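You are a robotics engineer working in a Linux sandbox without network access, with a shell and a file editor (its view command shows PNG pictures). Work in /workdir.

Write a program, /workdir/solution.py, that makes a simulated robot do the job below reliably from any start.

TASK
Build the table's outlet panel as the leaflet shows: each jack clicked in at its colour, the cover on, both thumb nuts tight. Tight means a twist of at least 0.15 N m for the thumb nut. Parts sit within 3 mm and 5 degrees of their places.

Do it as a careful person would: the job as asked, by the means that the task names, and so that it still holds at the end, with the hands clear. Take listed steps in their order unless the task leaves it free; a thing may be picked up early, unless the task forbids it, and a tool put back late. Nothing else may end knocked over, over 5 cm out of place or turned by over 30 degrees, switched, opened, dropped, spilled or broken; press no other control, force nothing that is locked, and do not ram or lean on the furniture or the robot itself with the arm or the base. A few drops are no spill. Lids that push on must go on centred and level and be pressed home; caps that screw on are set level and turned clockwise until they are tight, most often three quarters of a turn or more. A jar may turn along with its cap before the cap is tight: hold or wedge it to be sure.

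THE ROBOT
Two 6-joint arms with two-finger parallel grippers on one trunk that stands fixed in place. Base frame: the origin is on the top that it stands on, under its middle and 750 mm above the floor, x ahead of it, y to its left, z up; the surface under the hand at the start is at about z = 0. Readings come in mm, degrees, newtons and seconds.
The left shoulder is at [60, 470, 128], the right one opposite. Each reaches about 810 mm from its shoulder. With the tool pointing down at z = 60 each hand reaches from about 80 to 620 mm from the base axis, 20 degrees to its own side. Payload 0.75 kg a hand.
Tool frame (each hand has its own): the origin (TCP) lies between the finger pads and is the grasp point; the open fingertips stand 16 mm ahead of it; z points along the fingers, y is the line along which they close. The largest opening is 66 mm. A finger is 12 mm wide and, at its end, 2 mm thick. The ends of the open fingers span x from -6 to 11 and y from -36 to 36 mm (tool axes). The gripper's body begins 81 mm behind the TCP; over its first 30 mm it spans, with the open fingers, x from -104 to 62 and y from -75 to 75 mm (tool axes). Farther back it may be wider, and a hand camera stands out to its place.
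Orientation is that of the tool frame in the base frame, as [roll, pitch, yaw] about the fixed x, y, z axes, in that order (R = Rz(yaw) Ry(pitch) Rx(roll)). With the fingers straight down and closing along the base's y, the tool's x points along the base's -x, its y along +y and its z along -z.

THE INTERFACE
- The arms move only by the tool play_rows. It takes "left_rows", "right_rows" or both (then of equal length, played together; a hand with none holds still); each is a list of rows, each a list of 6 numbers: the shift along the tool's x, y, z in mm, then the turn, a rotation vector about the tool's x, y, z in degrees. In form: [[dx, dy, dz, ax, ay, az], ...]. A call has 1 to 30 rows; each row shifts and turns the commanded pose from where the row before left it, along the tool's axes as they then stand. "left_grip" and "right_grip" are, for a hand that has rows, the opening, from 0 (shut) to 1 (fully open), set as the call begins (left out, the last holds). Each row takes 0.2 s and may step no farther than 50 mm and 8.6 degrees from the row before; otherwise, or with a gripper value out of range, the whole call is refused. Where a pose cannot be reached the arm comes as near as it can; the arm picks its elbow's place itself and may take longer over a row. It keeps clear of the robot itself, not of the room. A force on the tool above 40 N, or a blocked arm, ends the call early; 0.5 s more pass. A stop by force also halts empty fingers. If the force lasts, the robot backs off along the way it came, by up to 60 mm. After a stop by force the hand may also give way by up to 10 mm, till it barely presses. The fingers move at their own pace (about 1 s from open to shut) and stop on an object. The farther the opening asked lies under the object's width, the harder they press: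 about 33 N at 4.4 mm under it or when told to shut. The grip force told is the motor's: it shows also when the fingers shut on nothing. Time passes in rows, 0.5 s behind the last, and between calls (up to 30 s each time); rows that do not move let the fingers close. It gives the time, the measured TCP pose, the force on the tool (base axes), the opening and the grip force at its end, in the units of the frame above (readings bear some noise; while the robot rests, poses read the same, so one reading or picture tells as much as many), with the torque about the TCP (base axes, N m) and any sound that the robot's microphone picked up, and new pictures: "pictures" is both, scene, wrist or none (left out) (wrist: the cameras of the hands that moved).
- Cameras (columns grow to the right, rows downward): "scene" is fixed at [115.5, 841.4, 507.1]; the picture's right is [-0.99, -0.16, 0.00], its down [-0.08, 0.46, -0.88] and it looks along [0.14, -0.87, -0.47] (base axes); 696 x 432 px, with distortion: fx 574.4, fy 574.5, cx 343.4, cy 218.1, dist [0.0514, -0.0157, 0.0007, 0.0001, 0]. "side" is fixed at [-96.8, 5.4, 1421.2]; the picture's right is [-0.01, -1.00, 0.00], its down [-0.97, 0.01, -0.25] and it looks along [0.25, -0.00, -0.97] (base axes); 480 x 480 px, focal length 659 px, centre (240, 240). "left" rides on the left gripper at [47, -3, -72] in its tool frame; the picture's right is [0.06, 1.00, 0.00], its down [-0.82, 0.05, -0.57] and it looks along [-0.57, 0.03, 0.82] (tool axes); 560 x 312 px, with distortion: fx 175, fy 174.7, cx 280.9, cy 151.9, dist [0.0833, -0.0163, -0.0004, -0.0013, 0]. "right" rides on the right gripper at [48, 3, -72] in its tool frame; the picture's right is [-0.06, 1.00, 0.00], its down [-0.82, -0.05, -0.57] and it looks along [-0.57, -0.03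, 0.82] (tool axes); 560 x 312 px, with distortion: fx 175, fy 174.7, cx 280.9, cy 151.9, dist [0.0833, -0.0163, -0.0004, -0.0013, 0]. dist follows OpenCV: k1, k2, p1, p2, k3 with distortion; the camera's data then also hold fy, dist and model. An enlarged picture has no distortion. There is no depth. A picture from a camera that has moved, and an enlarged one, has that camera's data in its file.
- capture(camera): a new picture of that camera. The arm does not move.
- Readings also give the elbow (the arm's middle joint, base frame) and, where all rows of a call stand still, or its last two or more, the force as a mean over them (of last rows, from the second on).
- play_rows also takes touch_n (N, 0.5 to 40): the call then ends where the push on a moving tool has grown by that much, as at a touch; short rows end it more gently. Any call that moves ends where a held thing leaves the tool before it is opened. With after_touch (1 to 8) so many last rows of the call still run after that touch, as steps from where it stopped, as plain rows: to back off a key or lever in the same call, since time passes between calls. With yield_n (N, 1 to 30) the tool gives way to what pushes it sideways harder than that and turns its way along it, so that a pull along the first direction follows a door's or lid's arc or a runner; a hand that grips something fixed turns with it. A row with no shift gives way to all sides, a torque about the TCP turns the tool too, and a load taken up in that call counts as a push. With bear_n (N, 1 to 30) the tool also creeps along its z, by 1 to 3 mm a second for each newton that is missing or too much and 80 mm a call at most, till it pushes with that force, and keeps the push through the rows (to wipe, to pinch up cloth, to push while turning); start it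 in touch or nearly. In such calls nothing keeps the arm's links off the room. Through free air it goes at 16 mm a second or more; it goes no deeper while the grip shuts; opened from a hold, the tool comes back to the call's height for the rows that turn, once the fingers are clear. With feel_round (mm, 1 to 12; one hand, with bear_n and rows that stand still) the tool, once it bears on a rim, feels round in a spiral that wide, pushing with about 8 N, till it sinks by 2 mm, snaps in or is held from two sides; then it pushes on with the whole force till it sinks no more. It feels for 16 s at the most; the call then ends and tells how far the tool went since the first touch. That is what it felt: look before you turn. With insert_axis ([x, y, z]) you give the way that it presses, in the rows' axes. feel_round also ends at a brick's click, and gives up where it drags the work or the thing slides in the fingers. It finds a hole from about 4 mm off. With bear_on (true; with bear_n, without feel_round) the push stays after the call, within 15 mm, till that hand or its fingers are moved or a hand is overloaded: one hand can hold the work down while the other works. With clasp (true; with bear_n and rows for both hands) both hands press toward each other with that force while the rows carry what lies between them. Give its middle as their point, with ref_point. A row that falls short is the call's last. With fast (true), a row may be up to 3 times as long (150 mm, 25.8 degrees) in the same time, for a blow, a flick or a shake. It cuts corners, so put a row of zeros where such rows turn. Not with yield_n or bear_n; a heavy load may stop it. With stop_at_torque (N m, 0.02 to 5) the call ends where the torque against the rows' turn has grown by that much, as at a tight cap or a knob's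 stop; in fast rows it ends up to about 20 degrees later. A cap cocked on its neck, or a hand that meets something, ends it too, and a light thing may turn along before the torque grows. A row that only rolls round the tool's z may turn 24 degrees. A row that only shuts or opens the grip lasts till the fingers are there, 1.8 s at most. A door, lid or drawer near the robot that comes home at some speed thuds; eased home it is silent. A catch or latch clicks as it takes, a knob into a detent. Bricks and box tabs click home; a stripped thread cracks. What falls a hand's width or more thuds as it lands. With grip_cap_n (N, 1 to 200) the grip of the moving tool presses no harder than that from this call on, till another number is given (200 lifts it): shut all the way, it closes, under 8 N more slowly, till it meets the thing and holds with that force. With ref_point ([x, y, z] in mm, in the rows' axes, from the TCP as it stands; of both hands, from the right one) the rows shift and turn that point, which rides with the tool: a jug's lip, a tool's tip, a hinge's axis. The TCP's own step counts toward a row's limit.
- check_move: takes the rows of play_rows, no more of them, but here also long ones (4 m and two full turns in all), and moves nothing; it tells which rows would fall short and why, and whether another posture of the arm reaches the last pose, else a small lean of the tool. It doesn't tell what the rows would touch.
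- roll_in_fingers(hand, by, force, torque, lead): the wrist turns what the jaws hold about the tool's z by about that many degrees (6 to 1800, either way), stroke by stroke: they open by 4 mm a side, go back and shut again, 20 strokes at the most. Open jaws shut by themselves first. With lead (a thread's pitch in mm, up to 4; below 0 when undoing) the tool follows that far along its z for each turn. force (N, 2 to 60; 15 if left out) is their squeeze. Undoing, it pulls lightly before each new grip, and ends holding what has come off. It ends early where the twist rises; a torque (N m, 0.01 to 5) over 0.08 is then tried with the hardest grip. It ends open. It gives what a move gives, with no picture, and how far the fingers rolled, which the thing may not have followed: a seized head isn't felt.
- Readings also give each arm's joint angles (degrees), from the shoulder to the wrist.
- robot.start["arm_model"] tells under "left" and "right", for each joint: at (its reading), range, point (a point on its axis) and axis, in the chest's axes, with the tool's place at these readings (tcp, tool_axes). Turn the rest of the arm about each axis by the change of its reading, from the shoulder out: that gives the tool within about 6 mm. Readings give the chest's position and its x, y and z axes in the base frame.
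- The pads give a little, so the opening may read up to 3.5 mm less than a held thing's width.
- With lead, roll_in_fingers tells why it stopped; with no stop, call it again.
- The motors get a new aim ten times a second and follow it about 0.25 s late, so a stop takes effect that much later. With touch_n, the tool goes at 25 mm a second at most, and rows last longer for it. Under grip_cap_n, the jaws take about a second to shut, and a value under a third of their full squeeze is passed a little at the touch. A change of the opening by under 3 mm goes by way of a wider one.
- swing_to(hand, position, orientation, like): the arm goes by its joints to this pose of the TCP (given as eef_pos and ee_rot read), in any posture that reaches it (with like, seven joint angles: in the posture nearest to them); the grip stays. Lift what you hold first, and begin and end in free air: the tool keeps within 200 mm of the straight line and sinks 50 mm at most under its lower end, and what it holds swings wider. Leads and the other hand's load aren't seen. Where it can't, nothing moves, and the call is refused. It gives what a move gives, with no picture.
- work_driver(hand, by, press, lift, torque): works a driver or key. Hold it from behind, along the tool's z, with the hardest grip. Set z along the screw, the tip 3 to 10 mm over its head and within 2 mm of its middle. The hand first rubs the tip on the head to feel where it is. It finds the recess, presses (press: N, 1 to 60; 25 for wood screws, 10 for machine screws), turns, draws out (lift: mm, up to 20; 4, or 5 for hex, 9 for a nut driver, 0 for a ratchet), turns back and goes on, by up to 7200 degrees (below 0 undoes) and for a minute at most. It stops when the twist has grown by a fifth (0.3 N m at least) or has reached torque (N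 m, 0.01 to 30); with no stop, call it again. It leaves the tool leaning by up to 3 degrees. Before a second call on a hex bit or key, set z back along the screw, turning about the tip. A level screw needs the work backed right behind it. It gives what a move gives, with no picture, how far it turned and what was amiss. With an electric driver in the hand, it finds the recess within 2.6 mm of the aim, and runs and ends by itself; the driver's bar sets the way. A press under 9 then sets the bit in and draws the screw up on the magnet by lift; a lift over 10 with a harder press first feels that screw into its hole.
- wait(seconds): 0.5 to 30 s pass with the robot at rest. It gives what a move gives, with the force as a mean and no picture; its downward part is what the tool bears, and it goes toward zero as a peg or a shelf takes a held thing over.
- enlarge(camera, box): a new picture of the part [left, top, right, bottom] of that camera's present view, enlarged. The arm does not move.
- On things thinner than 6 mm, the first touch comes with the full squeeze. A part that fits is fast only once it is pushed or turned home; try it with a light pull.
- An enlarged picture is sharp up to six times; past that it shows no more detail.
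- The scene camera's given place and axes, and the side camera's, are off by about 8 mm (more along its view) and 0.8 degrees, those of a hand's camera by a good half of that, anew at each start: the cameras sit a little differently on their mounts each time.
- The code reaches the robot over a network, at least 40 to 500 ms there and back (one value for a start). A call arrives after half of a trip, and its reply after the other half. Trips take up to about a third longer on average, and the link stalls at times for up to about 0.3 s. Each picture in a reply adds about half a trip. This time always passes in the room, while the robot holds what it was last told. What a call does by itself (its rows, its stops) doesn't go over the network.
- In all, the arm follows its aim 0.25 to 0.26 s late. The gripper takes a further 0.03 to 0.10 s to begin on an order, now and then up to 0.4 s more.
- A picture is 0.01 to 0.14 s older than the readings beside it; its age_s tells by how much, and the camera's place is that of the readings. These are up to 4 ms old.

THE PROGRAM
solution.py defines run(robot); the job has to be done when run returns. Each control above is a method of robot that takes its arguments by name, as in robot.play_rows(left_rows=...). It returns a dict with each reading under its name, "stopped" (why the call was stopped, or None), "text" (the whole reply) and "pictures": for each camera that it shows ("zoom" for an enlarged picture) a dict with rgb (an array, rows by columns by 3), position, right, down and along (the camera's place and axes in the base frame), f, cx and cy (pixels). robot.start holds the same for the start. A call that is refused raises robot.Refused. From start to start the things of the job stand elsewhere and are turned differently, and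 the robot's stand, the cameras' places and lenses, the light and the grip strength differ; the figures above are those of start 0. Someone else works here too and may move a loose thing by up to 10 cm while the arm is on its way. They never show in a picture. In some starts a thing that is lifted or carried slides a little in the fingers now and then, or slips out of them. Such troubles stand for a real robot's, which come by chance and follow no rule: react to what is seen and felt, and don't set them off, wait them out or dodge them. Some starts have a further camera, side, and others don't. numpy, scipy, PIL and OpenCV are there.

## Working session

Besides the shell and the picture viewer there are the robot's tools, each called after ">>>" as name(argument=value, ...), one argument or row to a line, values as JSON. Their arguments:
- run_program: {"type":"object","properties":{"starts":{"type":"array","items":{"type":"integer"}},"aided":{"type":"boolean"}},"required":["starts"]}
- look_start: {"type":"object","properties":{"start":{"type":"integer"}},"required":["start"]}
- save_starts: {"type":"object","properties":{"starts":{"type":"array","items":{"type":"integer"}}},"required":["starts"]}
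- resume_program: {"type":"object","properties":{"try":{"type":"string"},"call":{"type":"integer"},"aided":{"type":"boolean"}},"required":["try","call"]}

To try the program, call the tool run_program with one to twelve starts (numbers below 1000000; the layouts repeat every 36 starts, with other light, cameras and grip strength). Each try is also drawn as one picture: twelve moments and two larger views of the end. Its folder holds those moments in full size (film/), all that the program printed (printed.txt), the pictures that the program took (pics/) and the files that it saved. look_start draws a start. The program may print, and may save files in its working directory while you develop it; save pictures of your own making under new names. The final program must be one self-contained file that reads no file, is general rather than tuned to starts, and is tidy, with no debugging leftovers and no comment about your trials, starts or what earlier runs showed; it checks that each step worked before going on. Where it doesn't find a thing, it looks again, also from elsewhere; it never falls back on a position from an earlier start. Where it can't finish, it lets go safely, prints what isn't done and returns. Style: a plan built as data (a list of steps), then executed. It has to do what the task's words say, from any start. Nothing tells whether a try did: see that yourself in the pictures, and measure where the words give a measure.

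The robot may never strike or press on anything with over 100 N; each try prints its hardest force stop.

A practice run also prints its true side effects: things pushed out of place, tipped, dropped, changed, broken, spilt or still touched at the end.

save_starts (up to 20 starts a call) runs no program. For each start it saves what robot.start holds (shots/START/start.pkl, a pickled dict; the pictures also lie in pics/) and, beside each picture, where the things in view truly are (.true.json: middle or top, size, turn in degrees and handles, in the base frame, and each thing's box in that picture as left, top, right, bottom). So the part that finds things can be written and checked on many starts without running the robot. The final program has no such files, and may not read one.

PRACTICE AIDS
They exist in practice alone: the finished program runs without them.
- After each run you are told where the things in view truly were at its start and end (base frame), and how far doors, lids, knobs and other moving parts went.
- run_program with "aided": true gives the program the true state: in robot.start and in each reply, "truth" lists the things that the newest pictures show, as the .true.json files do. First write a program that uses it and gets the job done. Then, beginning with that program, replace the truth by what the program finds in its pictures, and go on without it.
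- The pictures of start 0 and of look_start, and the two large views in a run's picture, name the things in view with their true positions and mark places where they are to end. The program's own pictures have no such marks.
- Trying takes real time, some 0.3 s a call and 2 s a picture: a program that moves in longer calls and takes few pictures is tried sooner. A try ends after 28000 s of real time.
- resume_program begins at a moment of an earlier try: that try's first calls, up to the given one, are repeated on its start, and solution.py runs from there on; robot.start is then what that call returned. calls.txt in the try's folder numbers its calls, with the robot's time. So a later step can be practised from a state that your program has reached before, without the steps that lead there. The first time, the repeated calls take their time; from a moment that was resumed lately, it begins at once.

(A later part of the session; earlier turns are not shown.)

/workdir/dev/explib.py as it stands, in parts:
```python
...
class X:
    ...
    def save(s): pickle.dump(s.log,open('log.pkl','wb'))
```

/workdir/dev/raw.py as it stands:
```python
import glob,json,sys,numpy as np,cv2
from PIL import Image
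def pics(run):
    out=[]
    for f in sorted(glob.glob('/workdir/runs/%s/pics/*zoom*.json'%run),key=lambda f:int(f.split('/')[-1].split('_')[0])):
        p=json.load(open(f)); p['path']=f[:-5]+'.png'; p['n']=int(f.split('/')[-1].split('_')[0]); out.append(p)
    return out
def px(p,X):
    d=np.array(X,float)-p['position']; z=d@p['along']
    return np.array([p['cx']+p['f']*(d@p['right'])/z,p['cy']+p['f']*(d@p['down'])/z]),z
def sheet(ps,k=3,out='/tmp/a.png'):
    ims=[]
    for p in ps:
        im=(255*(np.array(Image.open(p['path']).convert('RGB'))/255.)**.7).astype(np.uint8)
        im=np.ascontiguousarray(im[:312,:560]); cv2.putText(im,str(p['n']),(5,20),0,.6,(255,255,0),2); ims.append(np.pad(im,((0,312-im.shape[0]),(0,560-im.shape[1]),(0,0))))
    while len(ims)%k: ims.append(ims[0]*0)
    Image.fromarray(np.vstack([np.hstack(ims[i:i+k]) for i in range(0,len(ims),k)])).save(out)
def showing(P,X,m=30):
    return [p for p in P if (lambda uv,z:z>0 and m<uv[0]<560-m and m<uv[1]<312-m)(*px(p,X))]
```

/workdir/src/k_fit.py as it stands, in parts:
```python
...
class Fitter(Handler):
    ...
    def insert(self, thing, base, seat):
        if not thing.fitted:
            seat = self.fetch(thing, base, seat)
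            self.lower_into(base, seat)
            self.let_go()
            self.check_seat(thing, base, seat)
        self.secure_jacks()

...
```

>>> run_program(
  starts=[145,148,151,154,157,163,166,172,175,179],
)

```text
start 145: the program ran to its end; ended at 2509 s after 1665 calls; force stops 0; side effects: none; picture: runs/042_start145/film.png
truly, at the start (base frame, mm): outlet chassis middle [430.0, -27.0, 27.0], turned -82.0 degrees; mains module middle [453.0, 347.0, 23.0], turned 22.0 degrees; jack carrier middle [527.0, 248.0, 18.0], turned 90.0 degrees; video module middle [552.0, 353.0, 18.0], turned 28.0 degrees; jack carrier middle [368.0, 357.0, 23.0], turned 34.0 degrees; fuse module middle [156.0, 217.0, 18.0], turned -96.0 degrees; mains module middle [380.0, 230.0, 23.0], turned -90.0 degrees; blank module middle [290.0, 350.0, 23.0], turned 92.0 degrees; charger module middle [162.0, 158.0, 18.0], turned -51.0 degrees; barrier middle [300.0, 230.0, 21.0], turned -90.0 degrees; end block middle [432.0, -260.0, 21.0], turned -76.0 degrees; end block middle [324.0, -465.0, 16.0], turned 154.0 degrees; outlet cover middle [290.0, -11.0, 12.0], turned -93.0 degrees; data jack middle [189.0, -244.0, 13.0], turned -30.0 degrees; data jack middle [271.0, -251.0, 18.0], turned -49.0 degrees; data jack middle [127.0, -317.0, 13.0], turned -74.0 degrees
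truly, at the end (base frame, mm): outlet chassis middle [423.0, -28.0, 27.0], turned -83.0 degrees; mains module middle [413.0, 49.0, 26.0], turned 98.0 degrees; jack carrier middle [430.0, -79.0, 26.0], turned -83.0 degrees; video module middle [425.0, -43.0, 26.0], turned -83.0 degrees; jack carrier middle [436.0, -126.0, 26.0], turned -83.0 degrees; fuse module middle [418.0, 13.0, 26.0], turned -82.0 degrees; mains module middle [407.0, 95.0, 26.0], turned 97.0 degrees; blank module middle [441.0, -162.0, 26.0], turned -83.0 degrees; charger module middle [421.0, -12.0, 26.0], turned -82.0 degrees; barrier middle [424.0, -28.0, 24.0], turned 97.0 degrees; end block middle [401.0, 139.0, 24.0], turned -82.0 degrees; end block middle [445.0, -194.0, 24.0], turned -83.0 degrees; outlet cover middle [422.0, -27.0, 31.0], turned 98.0 degrees; data jack middle [432.0, -68.0, 40.0], turned 97.0 degrees; data jack middle [435.0, -90.0, 40.0], turned -83.0 degrees; data jack middle [438.0, -114.0, 40.0], turned 98.0 degrees
Trouble: the left arm was stopped: stopped in row 1 (left hand): the held thing left the tool; the commanded pose is now the measured one.
Trouble: the cover does not go in.
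Trouble: the chassis is not where it was.
Trouble: the cover does not go in.
Trouble: the right arm was stopped: stopped in row 1 (right hand): the held thing left the tool; the commanded pose is now the measured one.
The outlet panel is built.

start 148: the program ran to its end; ended at 1808 s after 1171 calls; force stops 0; side effects: none; picture: runs/042_start148/film.png
truly, at the start (base frame, mm): outlet chassis middle [346.0, -70.0, 27.0], turned -90.0 degrees; mains module middle [506.0, 157.0, 18.0], turned -87.0 degrees; jack carrier middle [391.0, 182.0, 23.0], turned 51.0 degrees; video module middle [468.0, 36.0, 18.0], turned 123.0 degrees; jack carrier middle [419.0, 329.0, 23.0], turned -174.0 degrees; fuse module middle [313.0, 289.0, 23.0], turned -94.0 degrees; mains module middle [92.0, 201.0, 18.0], turned -128.0 degrees; blank module middle [259.0, 218.0, 23.0], turned -79.0 degrees; charger module middle [166.0, 194.0, 18.0], turned 26.0 degrees; barrier middle [250.0, 180.0, 21.0], turned -90.0 degrees; end block middle [504.0, -459.0, 16.0], turned 107.0 degrees; end block middle [402.0, -522.0, 16.0], turned -86.0 degrees; outlet cover middle [186.0, -70.0, 12.0], turned -111.0 degrees; data jack middle [221.0, -428.0, 18.0], turned -165.0 degrees; data jack middle [160.0, -345.0, 13.0], turned -75.0 degrees; data jack middle [271.0, -548.0, 13.0], turned 118.0 degrees
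truly, at the end (base frame, mm): outlet chassis middle [341.0, -70.0, 27.0], turned -90.0 degrees; mains module middle [341.0, 7.0, 26.0], turned -90.0 degrees; jack carrier middle [341.0, -121.0, 26.0], turned -90.0 degrees; video module middle [341.0, -85.0, 26.0], turned -90.0 degrees; jack carrier middle [341.0, -169.0, 26.0], turned -90.0 degrees; fuse module middle [341.0, -29.0, 26.0], turned -90.0 degrees; mains module middle [341.0, 54.0, 26.0], turned 90.0 degrees; blank module middle [341.0, -205.0, 26.0], turned 90.0 degrees; charger module middle [341.0, -54.0, 26.0], turned 90.0 degrees; barrier middle [341.0, -70.0, 24.0], turned 90.0 degrees; end block middle [341.0, -238.0, 24.0], turned -90.0 degrees; end block middle [340.0, 99.0, 24.0], turned 90.0 degrees; outlet cover middle [341.0, -70.0, 31.0], turned 90.0 degrees; data jack middle [344.0, -110.0, 40.0], turned 90.0 degrees; data jack middle [344.0, -132.0, 40.0], turned 89.0 degrees; data jack middle [344.0, -158.0, 40.0], turned -90.0 degrees
Trouble: the end block is not where it was expected.
The outlet panel is built.

start 151: the program ran to its end; ended at 1731 s after 1084 calls; force stops 0; side effects: none; picture: runs/042_start151/film.png
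truly, at the start (base frame, mm): outlet chassis middle [337.0, -70.0, 27.0], turned -87.0 degrees; mains module middle [509.0, 367.0, 18.0], turned 164.0 degrees; jack carrier middle [498.0, 256.0, 18.0], turned 90.0 degrees; video module middle [386.0, 262.0, 23.0], turned 0.0 degrees; jack carrier middle [330.0, 320.0, 23.0], turned -90.0 degrees; fuse module middle [148.0, 110.0, 18.0], turned -50.0 degrees; mains module middle [311.0, 190.0, 23.0], turned 171.0 degrees; blank module middle [155.0, 349.0, 18.0], turned -166.0 degrees; charger module middle [134.0, 174.0, 18.0], turned -164.0 degrees; barrier middle [250.0, 180.0, 21.0], turned -90.0 degrees; end block middle [460.0, -147.0, 16.0], turned -114.0 degrees; end block middle [427.0, -442.0, 21.0], turned 82.0 degrees; outlet cover middle [227.0, -74.0, 12.0], turned -91.0 degrees; data jack middle [279.0, -392.0, 18.0], turned -14.0 degrees; data jack middle [116.0, -259.0, 13.0], turned -137.0 degrees; data jack middle [215.0, -515.0, 13.0], turned 82.0 degrees
truly, at the end (base frame, mm): outlet chassis middle [334.0, -70.0, 27.0], turned -87.0 degrees; mains module middle [330.0, 7.0, 26.0], turned 93.0 degrees; jack carrier middle [337.0, -121.0, 26.0], turned -87.0 degrees; video module middle [335.0, -85.0, 26.0], turned 94.0 degrees; jack carrier middle [340.0, -169.0, 26.0], turned -87.0 degrees; fuse module middle [332.0, -29.0, 26.0], turned 94.0 degrees; mains module middle [327.0, 54.0, 26.0], turned -87.0 degrees; blank module middle [342.0, -204.0, 26.0], turned 93.0 degrees; charger module middle [333.0, -54.0, 26.0], turned -86.0 degrees; barrier middle [334.0, -70.0, 24.0], turned -87.0 degrees; end block middle [344.0, -237.0, 24.0], turned 93.0 degrees; end block middle [324.0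, 98.0, 24.0], turned -87.0 degrees; outlet cover middle [335.0, -69.0, 31.0], turned 93.0 degrees; data jack middle [340.0, -110.0, 40.0], turned 93.0 degrees; data jack middle [341.0, -132.0, 40.0], turned 93.0 degrees; data jack middle [342.0, -158.0, 40.0], turned -87.0 degrees
Trouble: the white carrier is not where it was expected.
The outlet panel is built.

start 154: the program ran to its end; ended at 2051 s after 1068 calls; force stops 0; side effects: none; picture: runs/042_start154/film.png
truly, at the start (base frame, mm): outlet chassis middle [384.0, -22.0, 27.0], turned -89.0 degrees; mains module middle [460.0, 370.0, 23.0], turned -90.0 degrees; jack carrier middle [356.0, 326.0, 23.0], turned 92.0 degrees; video module middle [206.0, -37.0, 18.0], turned 27.0 degrees; jack carrier middle [291.0, 343.0, 23.0], turned -57.0 degrees; fuse module middle [468.0, 242.0, 23.0], turned -143.0 degrees; mains module middle [201.0, 164.0, 18.0], turned 96.0 degrees; blank module middle [205.0, 355.0, 18.0], turned -21.0 degrees; charger module middle [128.0, 267.0, 18.0], turned 176.0 degrees; barrier middle [300.0, 230.0, 21.0], turned -90.0 degrees; end block middle [497.0, -173.0, 16.0], turned 10.0 degrees; end block middle [443.0, -472.0, 16.0], turned 115.0 degrees; outlet cover middle [290.0, -20.0, 12.0], turned -90.0 degrees; data jack middle [164.0, -355.0, 13.0], turned -123.0 degrees; data jack middle [270.0, -272.0, 18.0], turned 107.0 degrees; data jack middle [221.0, -461.0, 13.0], turned 106.0 degrees
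truly, at the end (base frame, mm): outlet chassis middle [380.0, -22.0, 27.0], turned -89.0 degrees; mains module middle [377.0, 102.0, 26.0], turned 91.0 degrees; jack carrier middle [381.0, -73.0, 26.0], turned -89.0 degrees; video module middle [381.0, -37.0, 26.0], turned -89.0 degrees; jack carrier middle [382.0, -121.0, 26.0], turned -89.0 degrees; fuse module middle [379.0, 19.0, 26.0], turned 91.0 degrees; mains module middle [378.0, 55.0, 26.0], turned 91.0 degrees; blank module middle [383.0, -157.0, 26.0], turned -89.0 degrees; charger module middle [380.0, -6.0, 26.0], turned 91.0 degrees; barrier middle [380.0, -22.0, 24.0], turned -89.0 degrees; end block middle [376.0, 146.0, 24.0], turned -89.0 degrees; outlet cover middle [380.0, -23.0, 31.0], turned 91.0 degrees; data jack middle [384.0, -62.0, 40.0], turned 92.0 degrees; data jack middle [385.0, -84.0, 40.0], turned 91.0 degrees; data jack middle [385.0, -110.0, 40.0], turned -89.0 degrees; data jack middle [386.0, -132.0, 40.0], turned -89.0 degrees
Trouble: the video is not where it was expected.
The outlet panel is built.

start 157: the program ran to its end; ended at 1850 s after 1198 calls; force stops 0; side effects: none; picture: runs/042_start157/film.png
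truly, at the start (base frame, mm): outlet chassis middle [361.0, -165.0, 27.0], turned -85.0 degrees; mains module middle [145.0, 46.0, 18.0], turned 140.0 degrees; jack carrier middle [324.0, 197.0, 23.0], turned 56.0 degrees; video module middle [383.0, 164.0, 23.0], turned 165.0 degrees; jack carrier middle [498.0, 228.0, 18.0], turned 10.0 degrees; fuse module middle [493.0, 165.0, 18.0], turned -73.0 degrees; mains module middle [311.0, 123.0, 23.0], turned 157.0 degrees; blank module middle [250.0, 220.0, 23.0], turned -90.0 degrees; charger module middle [114.0, 198.0, 18.0], turned 30.0 degrees; barrier middle [250.0, 80.0, 21.0], turned -90.0 degrees; end block middle [357.0, -442.0, 21.0], turned 103.0 degrees; end block middle [509.0, -469.0, 16.0], turned 45.0 degrees; outlet cover middle [243.0, -168.0, 12.0], turned -93.0 degrees; data jack middle [250.0, -501.0, 18.0], turned -90.0 degrees; data jack middle [180.0, -367.0, 13.0], turned -180.0 degrees; data jack middle [265.0, -631.0, 13.0], turned 130.0 degrees
truly, at the end (base frame, mm): outlet chassis middle [357.0, -166.0, 27.0], turned -85.0 degrees; mains module middle [346.0, -43.0, 26.0], turned -85.0 degrees; jack carrier middle [362.0, -218.0, 26.0], turned -85.0 degrees; video module middle [358.0, -181.0, 26.0], turned -84.0 degrees; jack carrier middle [366.0, -265.0, 26.0], turned -85.0 degrees; fuse module middle [354.0, -126.0, 26.0], turned -85.0 degrees; mains module middle [350.0, -90.0, 26.0], turned -85.0 degrees; blank module middle [369.0, -301.0, 26.0], turned 95.0 degrees; charger module middle [356.0, -150.0, 26.0], turned -85.0 degrees; end block middle [342.0, 2.0, 24.0], turned -85.0 degrees; outlet cover middle [357.0, -166.0, 31.0], turned 95.0 degrees; data jack middle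 [364.0, -207.0, 40.0], turned 95.0 degrees; data jack middle [366.0, -229.0, 40.0], turned -85.0 degrees; data jack middle [368.0, -253.0, 40.0], turned -85.0 degrees; data jack middle [370.0, -275.0, 40.0], turned -85.0 degrees; thumb nut middle [372.0, -333.0, 50.0], turned -81.0 degrees
The outlet panel is built.

start 163: the program ran to its end; ended at 1890 s after 1178 calls; force stops 0; side effects: none; picture: runs/042_start163/film.png
truly, at the start (base frame, mm): outlet chassis middle [385.0, -126.0, 27.0], turned -90.0 degrees; mains module middle [430.0, 131.0, 23.0], turned 155.0 degrees; jack carrier middle [553.0, 240.0, 18.0], turned -116.0 degrees; video module middle [218.0, 63.0, 18.0], turned -163.0 degrees; jack carrier middle [380.0, 270.0, 23.0], turned -90.0 degrees; fuse module middle [477.0, 203.0, 23.0], turned -104.0 degrees; mains module middle [187.0, 130.0, 18.0], turned 108.0 degrees; blank module middle [162.0, 237.0, 18.0], turned 51.0 degrees; charger module middle [296.0, 187.0, 23.0], turned -162.0 degrees; barrier middle [300.0, 130.0, 21.0], turned -90.0 degrees; end block middle [504.0, -276.0, 16.0], turned 28.0 degrees; end block middle [366.0, -442.0, 21.0], turned 153.0 degrees; outlet cover middle [293.0, -112.0, 12.0], turned -89.0 degrees; data jack middle [206.0, -472.0, 13.0], turned -70.0 degrees; data jack middle [205.0, -394.0, 13.0], turned 7.0 degrees; data jack middle [185.0, -551.0, 13.0], turned 87.0 degrees
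truly, at the end (base frame, mm): outlet chassis middle [381.0, -125.0, 27.0], turned -91.0 degrees; mains module middle [382.0, -2.0, 26.0], turned 89.0 degrees; jack carrier middle [380.0, -177.0, 26.0], turned -91.0 degrees; video module middle [381.0, -141.0, 26.0], turned 89.0 degrees; jack carrier middle [379.0, -224.0, 26.0], turned -91.0 degrees; fuse module middle [381.0, -85.0, 26.0], turned 89.0 degrees; mains module middle [382.0, -49.0, 26.0], turned 89.0 degrees; blank module middle [379.0, -261.0, 26.0], turned -91.0 degrees; charger module middle [381.0, -109.0, 26.0], turned 89.0 degrees; barrier middle [381.0, -125.0, 24.0], turned -91.0 degrees; end block middle [378.0, -293.0, 24.0], turned -91.0 degrees; end block middle [383.0, 42.0, 24.0], turned 89.0 degrees; outlet cover middle [381.0, -126.0, 31.0], turned 89.0 degrees; data jack middle [384.0, -166.0, 40.0], turned 89.0 degrees; data jack middle [383.0, -188.0, 40.0], turned 89.0 degrees; data jack middle [382.0, -213.0, 40.0], turned -91.0 degrees
Trouble: the white carrier is not where it was expected.
Trouble: the left arm was stopped: stopped in row 7 (left hand): the held thing left the tool; the commanded pose is now the measured one.
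The outlet panel is built.

start 166: the program ran to its end; ended at 2076 s after 1146 calls; force stops 0; side effects: none; picture: runs/042_start166/film.png
truly, at the start (base frame, mm): outlet chassis middle [401.0, -124.0, 27.0], turned -94.0 degrees; mains module middle [401.0, 273.0, 23.0], turned -40.0 degrees; jack carrier middle [460.0, 200.0, 23.0], turned -90.0 degrees; video module middle [543.0, 147.0, 18.0], turned -13.0 degrees; jack carrier middle [121.0, 117.0, 18.0], turned 34.0 degrees; fuse module middle [196.0, 135.0, 18.0], turned 177.0 degrees; mains module middle [329.0, 211.0, 23.0], turned 75.0 degrees; blank module middle [223.0, 57.0, 18.0], turned -13.0 degrees; charger module middle [184.0, 335.0, 18.0], turned 176.0 degrees; barrier middle [300.0, 130.0, 21.0], turned -90.0 degrees; end block middle [555.0, -491.0, 16.0], turned 157.0 degrees; end block middle [68.0, -242.0, 16.0], turned 71.0 degrees; outlet cover middle [293.0, -132.0, 12.0], turned -88.0 degrees; data jack middle [325.0, -508.0, 18.0], turned 90.0 degrees; data jack middle [300.0, -367.0, 18.0], turned -90.0 degrees; data jack middle [193.0, -584.0, 13.0], turned -43.0 degrees
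truly, at the end (base frame, mm): outlet chassis middle [395.0, -123.0, 27.0], turned -94.0 degrees; mains module middle [403.0, 0.0, 26.0], turned 86.0 degrees; jack carrier middle [391.0, -174.0, 26.0], turned -94.0 degrees; video module middle [393.0, -138.0, 26.0], turned 86.0 degrees; jack carrier middle [388.0, -222.0, 26.0], turned -94.0 degrees; fuse module middle [397.0, -83.0, 26.0], turned 86.0 degrees; mains module middle [400.0, -47.0, 26.0], turned -94.0 degrees; blank module middle [385.0, -258.0, 26.0], turned 86.0 degrees; charger module middle [396.0, -107.0, 26.0], turned 86.0 degrees; barrier middle [395.0, -123.0, 24.0], turned -94.0 degrees; end block middle [383.0, -291.0, 24.0], turned -94.0 degrees; end block middle [406.0, 44.0, 24.0], turned 86.0 degrees; outlet cover middle [396.0, -122.0, 31.0], turned 86.0 degrees; data jack middle [395.0, -164.0, 40.0], turned -94.0 degrees; data jack middle [393.0, -186.0, 40.0], turned 85.0 degrees; data jack middle [391.0, -211.0, 40.0], turned 86.0 degrees
The outlet panel is built.

start 172: the program ran to its end; ended at 1880 s after 1124 calls; force stops 0; side effects: none; picture: runs/042_start172/film.png
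truly, at the start (base frame, mm): outlet chassis middle [393.0, -16.0, 27.0], turned -91.0 degrees; mains module middle [377.0, 315.0, 23.0], turned 71.0 degrees; jack carrier middle [181.0, 336.0, 18.0], turned -165.0 degrees; video module middle [392.0, 228.0, 23.0], turned -23.0 degrees; jack carrier middle [453.0, 294.0, 23.0], turned 84.0 degrees; fuse module middle [558.0, 339.0, 18.0], turned -164.0 degrees; mains module middle [308.0, 314.0, 23.0], turned -9.0 degrees; blank module middle [300.0, 370.0, 23.0], turned -90.0 degrees; charger module middle [105.0, 171.0, 18.0], turned -51.0 degrees; barrier middle [300.0, 230.0, 21.0], turned -90.0 degrees; end block middle [133.0, -142.0, 16.0], turned 81.0 degrees; end block middle [390.0, -394.0, 21.0], turned -68.0 degrees; outlet cover middle [241.0, -33.0, 12.0], turned -103.0 degrees; data jack middle [302.0, -355.0, 18.0], turned -90.0 degrees; data jack middle [302.0, -271.0, 18.0], turned -90.0 degrees; data jack middle [131.0, -306.0, 13.0], turned 21.0 degrees
truly, at the end (base frame, mm): outlet chassis middle [386.0, -15.0, 27.0], turned -90.0 degrees; mains module middle [387.0, 109.0, 26.0], turned -91.0 degrees; jack carrier middle [386.0, -67.0, 26.0], turned -91.0 degrees; video module middle [386.0, -31.0, 26.0], turned -90.0 degrees; jack carrier middle [385.0, -114.0, 26.0], turned -91.0 degrees; fuse module middle [386.0, 26.0, 26.0], turned 90.0 degrees; mains module middle [387.0, 61.0, 26.0], turned 90.0 degrees; blank module middle [385.0, -150.0, 26.0], turned 90.0 degrees; charger module middle [386.0, 0.0, 26.0], turned -91.0 degrees; barrier middle [386.0, -15.0, 24.0], turned -91.0 degrees; end block middle [385.0, -183.0, 24.0], turned -91.0 degrees; end block middle [387.0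, 153.0, 24.0], turned 89.0 degrees; outlet cover middle [386.0, -15.0, 31.0], turned 90.0 degrees; data jack middle [389.0, -56.0, 40.0], turned 89.0 degrees; data jack middle [388.0, -78.0, 40.0], turned 89.0 degrees; data jack middle [389.0, -103.0, 40.0], turned -90.0 degrees
The outlet panel is built.

start 175: the program ran to its end; ended at 2054 s after 1352 calls; force stops 0; side effects: none; picture: runs/042_start175/film.png
truly, at the start (base frame, mm): outlet chassis middle [389.0, -12.0, 27.0], turned -91.0 degrees; mains module middle [555.0, 263.0, 18.0], turned 143.0 degrees; jack carrier middle [557.0, 346.0, 18.0], turned 130.0 degrees; video module middle [174.0, 176.0, 18.0], turned -169.0 degrees; jack carrier middle [434.0, 311.0, 23.0], turned -15.0 degrees; fuse module middle [131.0, 287.0, 18.0], turned 26.0 degrees; mains module middle [494.0, 61.0, 18.0], turned -81.0 degrees; blank module middle [306.0, 359.0, 23.0], turned 122.0 degrees; charger module middle [201.0, 253.0, 18.0], turned 63.0 degrees; barrier middle [299.0, 239.0, 21.0], turned -88.0 degrees; end block middle [134.0, -183.0, 16.0], turned 99.0 degrees; end block middle [490.0, -470.0, 16.0], turned 127.0 degrees; outlet cover middle [280.0, -7.0, 12.0], turned -92.0 degrees; data jack middle [232.0, -434.0, 13.0], turned -49.0 degrees; data jack middle [300.0, -267.0, 18.0], turned -90.0 degrees; data jack middle [204.0, -370.0, 13.0], turned 57.0 degrees
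truly, at the end (base frame, mm): outlet chassis middle [381.0, -11.0, 27.0], turned -91.0 degrees; mains module middle [382.0, 113.0, 26.0], turned -91.0 degrees; jack carrier middle [381.0, -63.0, 26.0], turned -91.0 degrees; video module middle [382.0, -27.0, 26.0], turned -91.0 degrees; jack carrier middle [380.0, -110.0, 26.0], turned -90.0 degrees; fuse module middle [382.0, 29.0, 26.0], turned 89.0 degrees; mains module middle [382.0, 66.0, 26.0], turned -91.0 degrees; blank module middle [380.0, -146.0, 26.0], turned -91.0 degrees; charger module middle [382.0, 4.0, 26.0], turned 89.0 degrees; barrier middle [382.0, -11.0, 24.0], turned -91.0 degrees; end block middle [380.0, -179.0, 24.0], turned -91.0 degrees; end block middle [383.0, 157.0, 24.0], turned -90.0 degrees; outlet cover middle [381.0, -10.0, 31.0], turned 90.0 degrees; data jack middle [384.0, -52.0, 40.0], turned 89.0 degrees; data jack middle [384.0, -74.0, 40.0], turned 89.0 degrees; data jack middle [384.0, -99.0, 40.0], turned -90.0 degrees
Trouble: the right arm was stopped: stopped in row 1 (right hand): the held thing left the tool; the commanded pose is now the measured one.
Trouble: there is no way to take the nut.
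The outlet panel is built.

start 179: the program ran to its end; ended at 1898 s after 1134 calls; force stops 0; side effects: none; picture: runs/042_start179/film.png
truly, at the start (base frame, mm): outlet chassis middle [385.0, -161.0, 27.0], turned -89.0 degrees; mains module middle [550.0, 85.0, 18.0], turned 88.0 degrees; jack carrier middle [305.0, 125.0, 23.0], turned -144.0 degrees; video module middle [362.0, 80.0, 23.0], turned 3.0 degrees; jack carrier middle [475.0, 214.0, 23.0], turned 174.0 degrees; fuse module middle [387.0, 137.0, 23.0], turned -115.0 degrees; mains module middle [478.0, -83.0, 18.0], turned 104.0 degrees; blank module middle [132.0, 45.0, 18.0], turned -9.0 degrees; charger module middle [190.0, 38.0, 18.0], turned -96.0 degrees; barrier middle [300.0, 80.0, 21.0], turned -90.0 degrees; end block middle [453.0, -617.0, 16.0], turned -59.0 degrees; end block middle [559.0, -523.0, 16.0], turned 157.0 degrees; outlet cover middle [290.0, -181.0, 12.0], turned -89.0 degrees; data jack middle [146.0, -332.0, 13.0], turned 171.0 degrees; data jack middle [142.0, -258.0, 13.0], turned 26.0 degrees; data jack middle [199.0, -376.0, 13.0], turned -16.0 degrees
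truly, at the end (base frame, mm): outlet chassis middle [376.0, -160.0, 27.0], turned -88.0 degrees; mains module middle [374.0, -84.0, 26.0], turned -88.0 degrees; jack carrier middle [378.0, -211.0, 26.0], turned -88.0 degrees; video module middle [377.0, -176.0, 26.0], turned -88.0 degrees; jack carrier middle [380.0, -259.0, 26.0], turned -88.0 degrees; fuse module middle [375.0, -120.0, 26.0], turned 92.0 degrees; mains module middle [372.0, -36.0, 26.0], turned 92.0 degrees; blank module middle [381.0, -295.0, 26.0], turned 92.0 degrees; charger module middle [376.0, -144.0, 26.0], turned -88.0 degrees; barrier middle [376.0, -160.0, 24.0], turned -88.0 degrees; end block middle [370.0, 8.0, 24.0], turned 92.0 degrees; end block middle [382.0, -328.0, 24.0], turned -88.0 degrees; outlet cover middle [377.0, -159.0, 31.0], turned 92.0 degrees; data jack middle [381.0, -200.0, 40.0], turned -88.0 degrees; data jack middle [382.0, -222.0, 40.0], turned 92.0 degrees; data jack middle [383.0, -248.0, 40.0], turned 92.0 degrees
Trouble: the charger is not where it was expected.
The outlet panel is built.
```

```bash
cd /workdir; cmp solution.py /tmp/final_v3.py && cmp solution.py runs/042_start179/solution.py && echo same; ls runs/042_start145/film; ls runs/042_start145/pics | tail -4; tail -8 runs/042_start145/calls.txt
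python3 - <<'P'
from PIL import Image, ImageDraw
import glob,numpy as np
S=[145,148,151,154,157,163,166,172,175,179]
W=Image.new('RGB',(5*380,2*620))
for i,s in enumerate(S):
    fs=sorted(glob.glob(f'runs/042_start{s}/film/*.png')+glob.glob(f'runs/042_start{s}/film/*.jpg'))
    print(s,fs[-3:],Image.open(fs[-1]).size)
P
```

```text
same
00_0s.png
01_48s.png
02_123s.png
03_215s.png
04_343s.png
05_657s.png
06_813s.png
07_1113s.png
08_1374s.png
09_1697s.png
10_2324s.png
11_2509s.png
993_zoom.json
993_zoom.png
995_zoom.json
995_zoom.png
1658 2499.1 s play_rows
1659 2501.3 s play_rows
1660 2502.1 s play_rows
1661 2502.9 s swing_to
1662 2506.5 s play_rows
1663 2507.2 s play_rows
1664 2508.0 s swing_to
1665 2508.9 s play_rows
145 ['runs/042_start145/film/09_1697s.png', 'runs/042_start145/film/10_2324s.png', 'runs/042_start145/film/11_2509s.png'] (640, 400)
148 ['runs/042_start148/film/09_1198s.png', 'runs/042_start148/film/10_1476s.png', 'runs/042_start148/film/11_1808s.png'] (640, 400)
151 ['runs/042_start151/film/09_1170s.png', 'runs/042_start151/film/10_1450s.png', 'runs/042_start151/film/11_1731s.png'] (640, 400)
154 ['runs/042_start154/film/09_1285s.png', 'runs/042_start154/film/10_1672s.png', 'runs/042_start154/film/11_2051s.png'] (640, 400)
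157 ['runs/042_start157/film/09_1258s.png', 'runs/042_start157/film/10_1550s.png', 'runs/042_start157/film/11_1850s.png'] (640, 400)
163 ['runs/042_start163/film/09_1254s.png', 'runs/042_start163/film/10_1546s.png', 'runs/042_start163/film/11_1890s.png'] (640, 400)
166 ['runs/042_start166/film/09_1385s.png', 'runs/042_start166/film/10_1710s.png', 'runs/042_start166/film/11_2076s.png'] (640, 400)
172 ['runs/042_start172/film/09_1265s.png', 'runs/042_start172/film/10_1561s.png', 'runs/042_start172/film/11_1880s.png'] (640, 400)
175 ['runs/042_start175/film/09_1382s.png', 'runs/042_start175/film/10_1709s.png', 'runs/042_start175/film/11_2054s.png'] (640, 400)
179 ['runs/042_start179/film/09_1301s.png', 'runs/042_start179/film/10_1602s.png', 'runs/042_start179/film/11_1898s.png'] (640, 400)
```

```bash
cd /workdir; timeout 120 python3 - <<'P'
import sys; sys.path.insert(0,'dev')
from raw import *
END={145:(423,-28,-83),148:(341,-70,-90),151:(334,-70,-87),154:(380,-22,-89),157:(357,-166,-85),163:(381,-125,-91),166:(395,-123,-94),172:(386,-15,-90),175:(381,-11,-91),179:(376,-160,-88)}
def g(path): return np.ascontiguousarray((255*(np.array(Image.open(path).convert('RGB'))/255.)**.7).astype(np.uint8))
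rows=[]
for s,(x,y,a) in END.items():
    P=pics(f'042_start{s}'); u=np.array([np.cos(np.radians(a)),np.sin(np.radians(a)),0]); c=np.array([x,y,0.])
    row=[]
    for along,z,m,zmax in ((168,48,40,150),(-168,48,40,150),(76,42,45,330)):
        X=c+along*u+(0,0,z); ps=[p for p in showing(P,X,m) if px(p,X)[1]<zmax]
        p=ps[-1]; im=cv2.resize(g(p['path']),(448,250),interpolation=cv2.INTER_AREA); cv2.putText(im,f"{s} x={along} #{p['n']}",(5,20),0,.6,(255,255,0),2); row.append(im)
    e=g(sorted(glob.glob(f'runs/042_start{s}/film/*.png'))[-1]); row.append(cv2.resize(e,(400,250),interpolation=cv2.INTER_AREA))
    rows.append(np.hstack(row))
Image.fromarray(np.vstack(rows[:5])).save('/tmp/end_a.png'); Image.fromarray(np.vstack(rows[5:])).save('/tmp/end_b.png')
P
```

```text
(no output)
```

View /tmp/end_a.png

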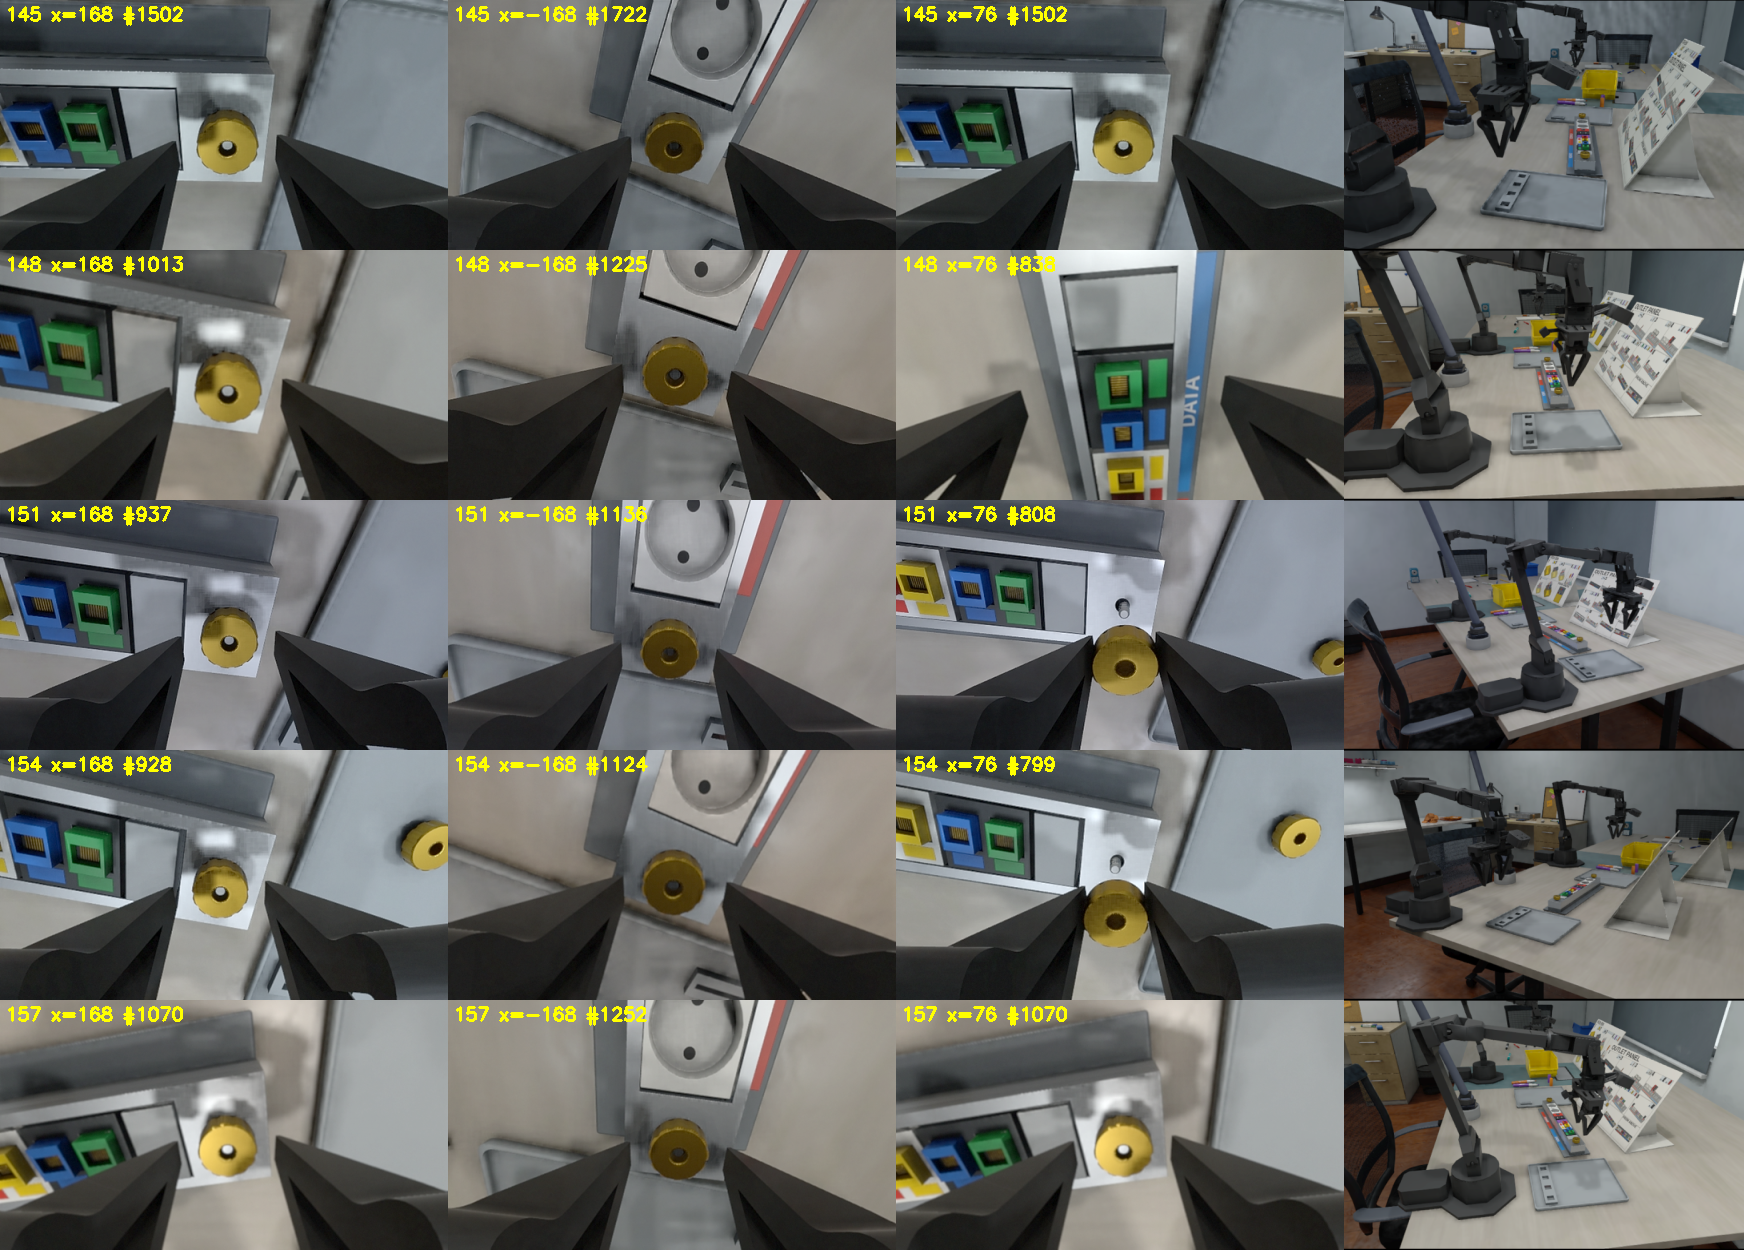

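View /tmp/end_b.png

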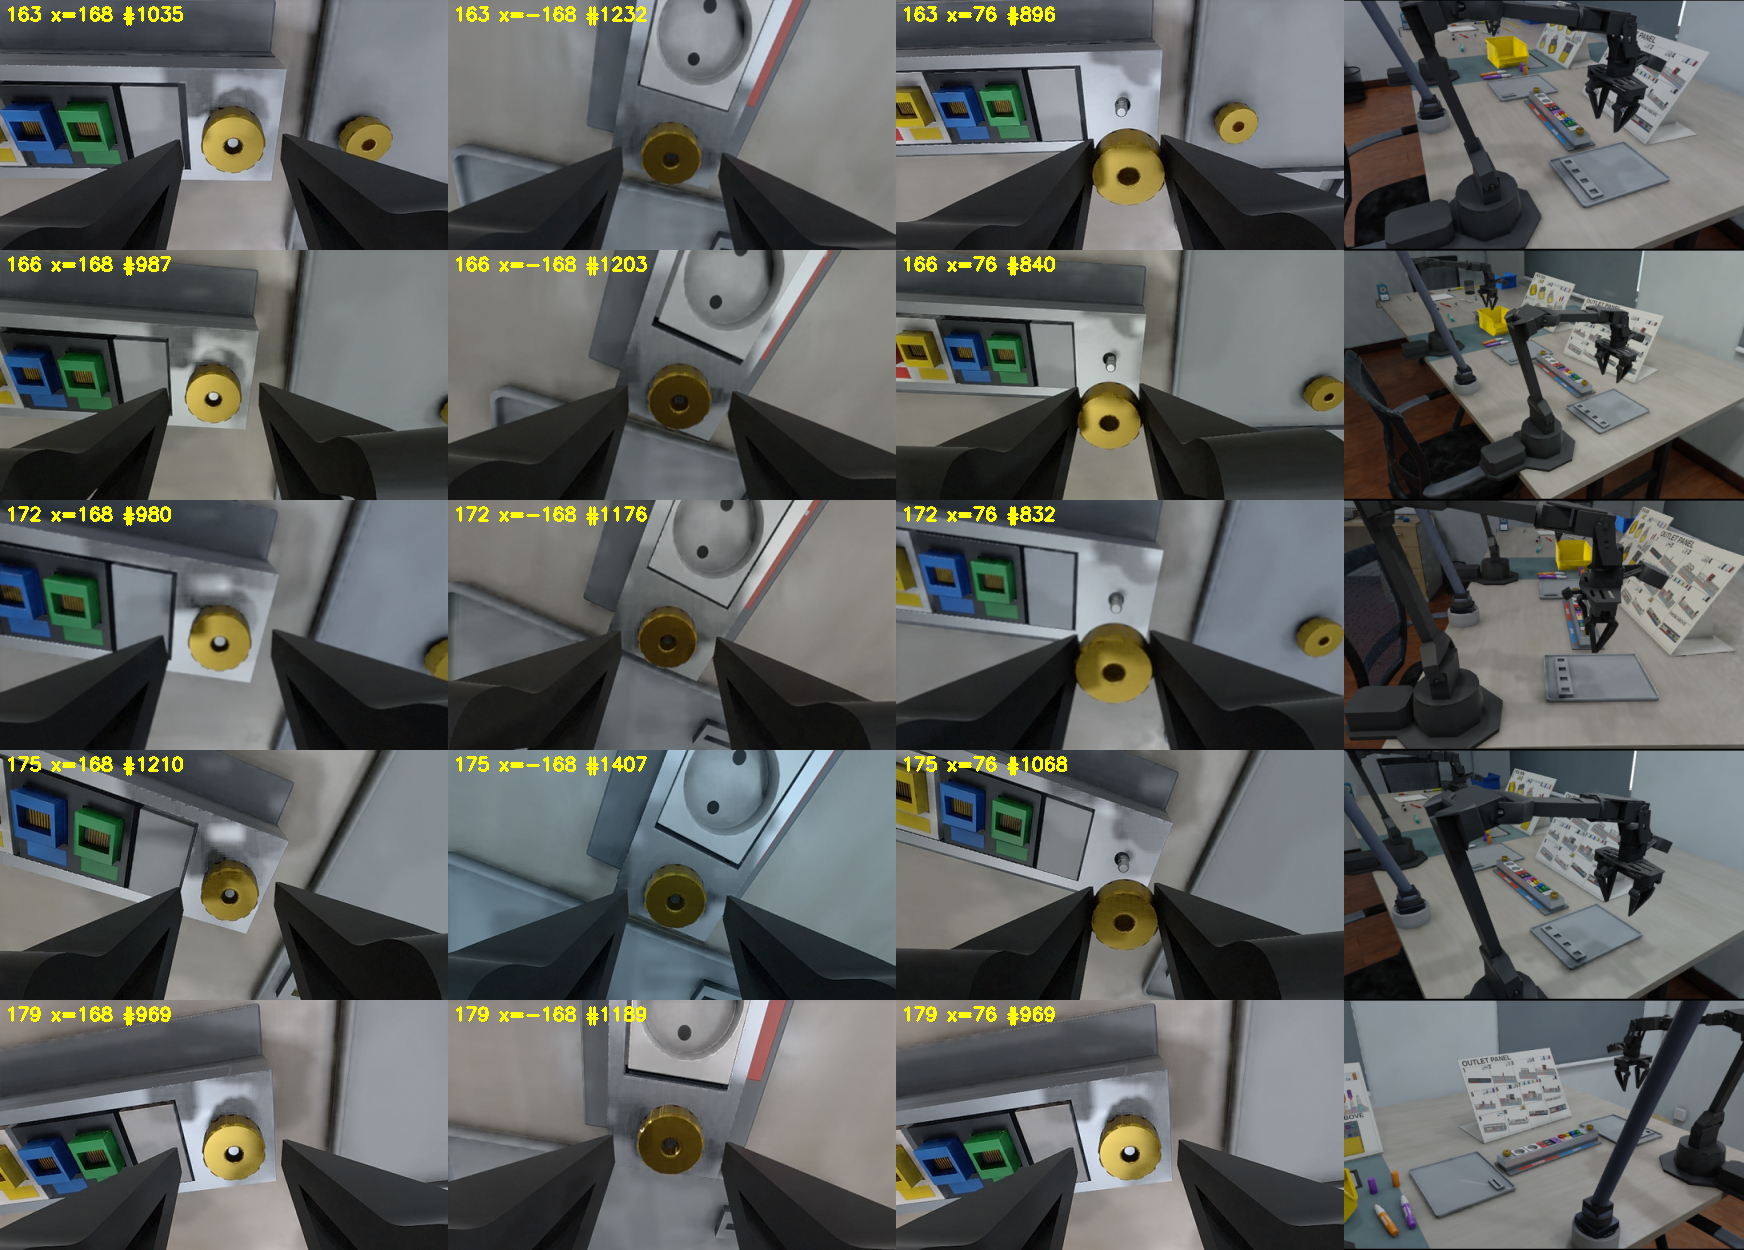

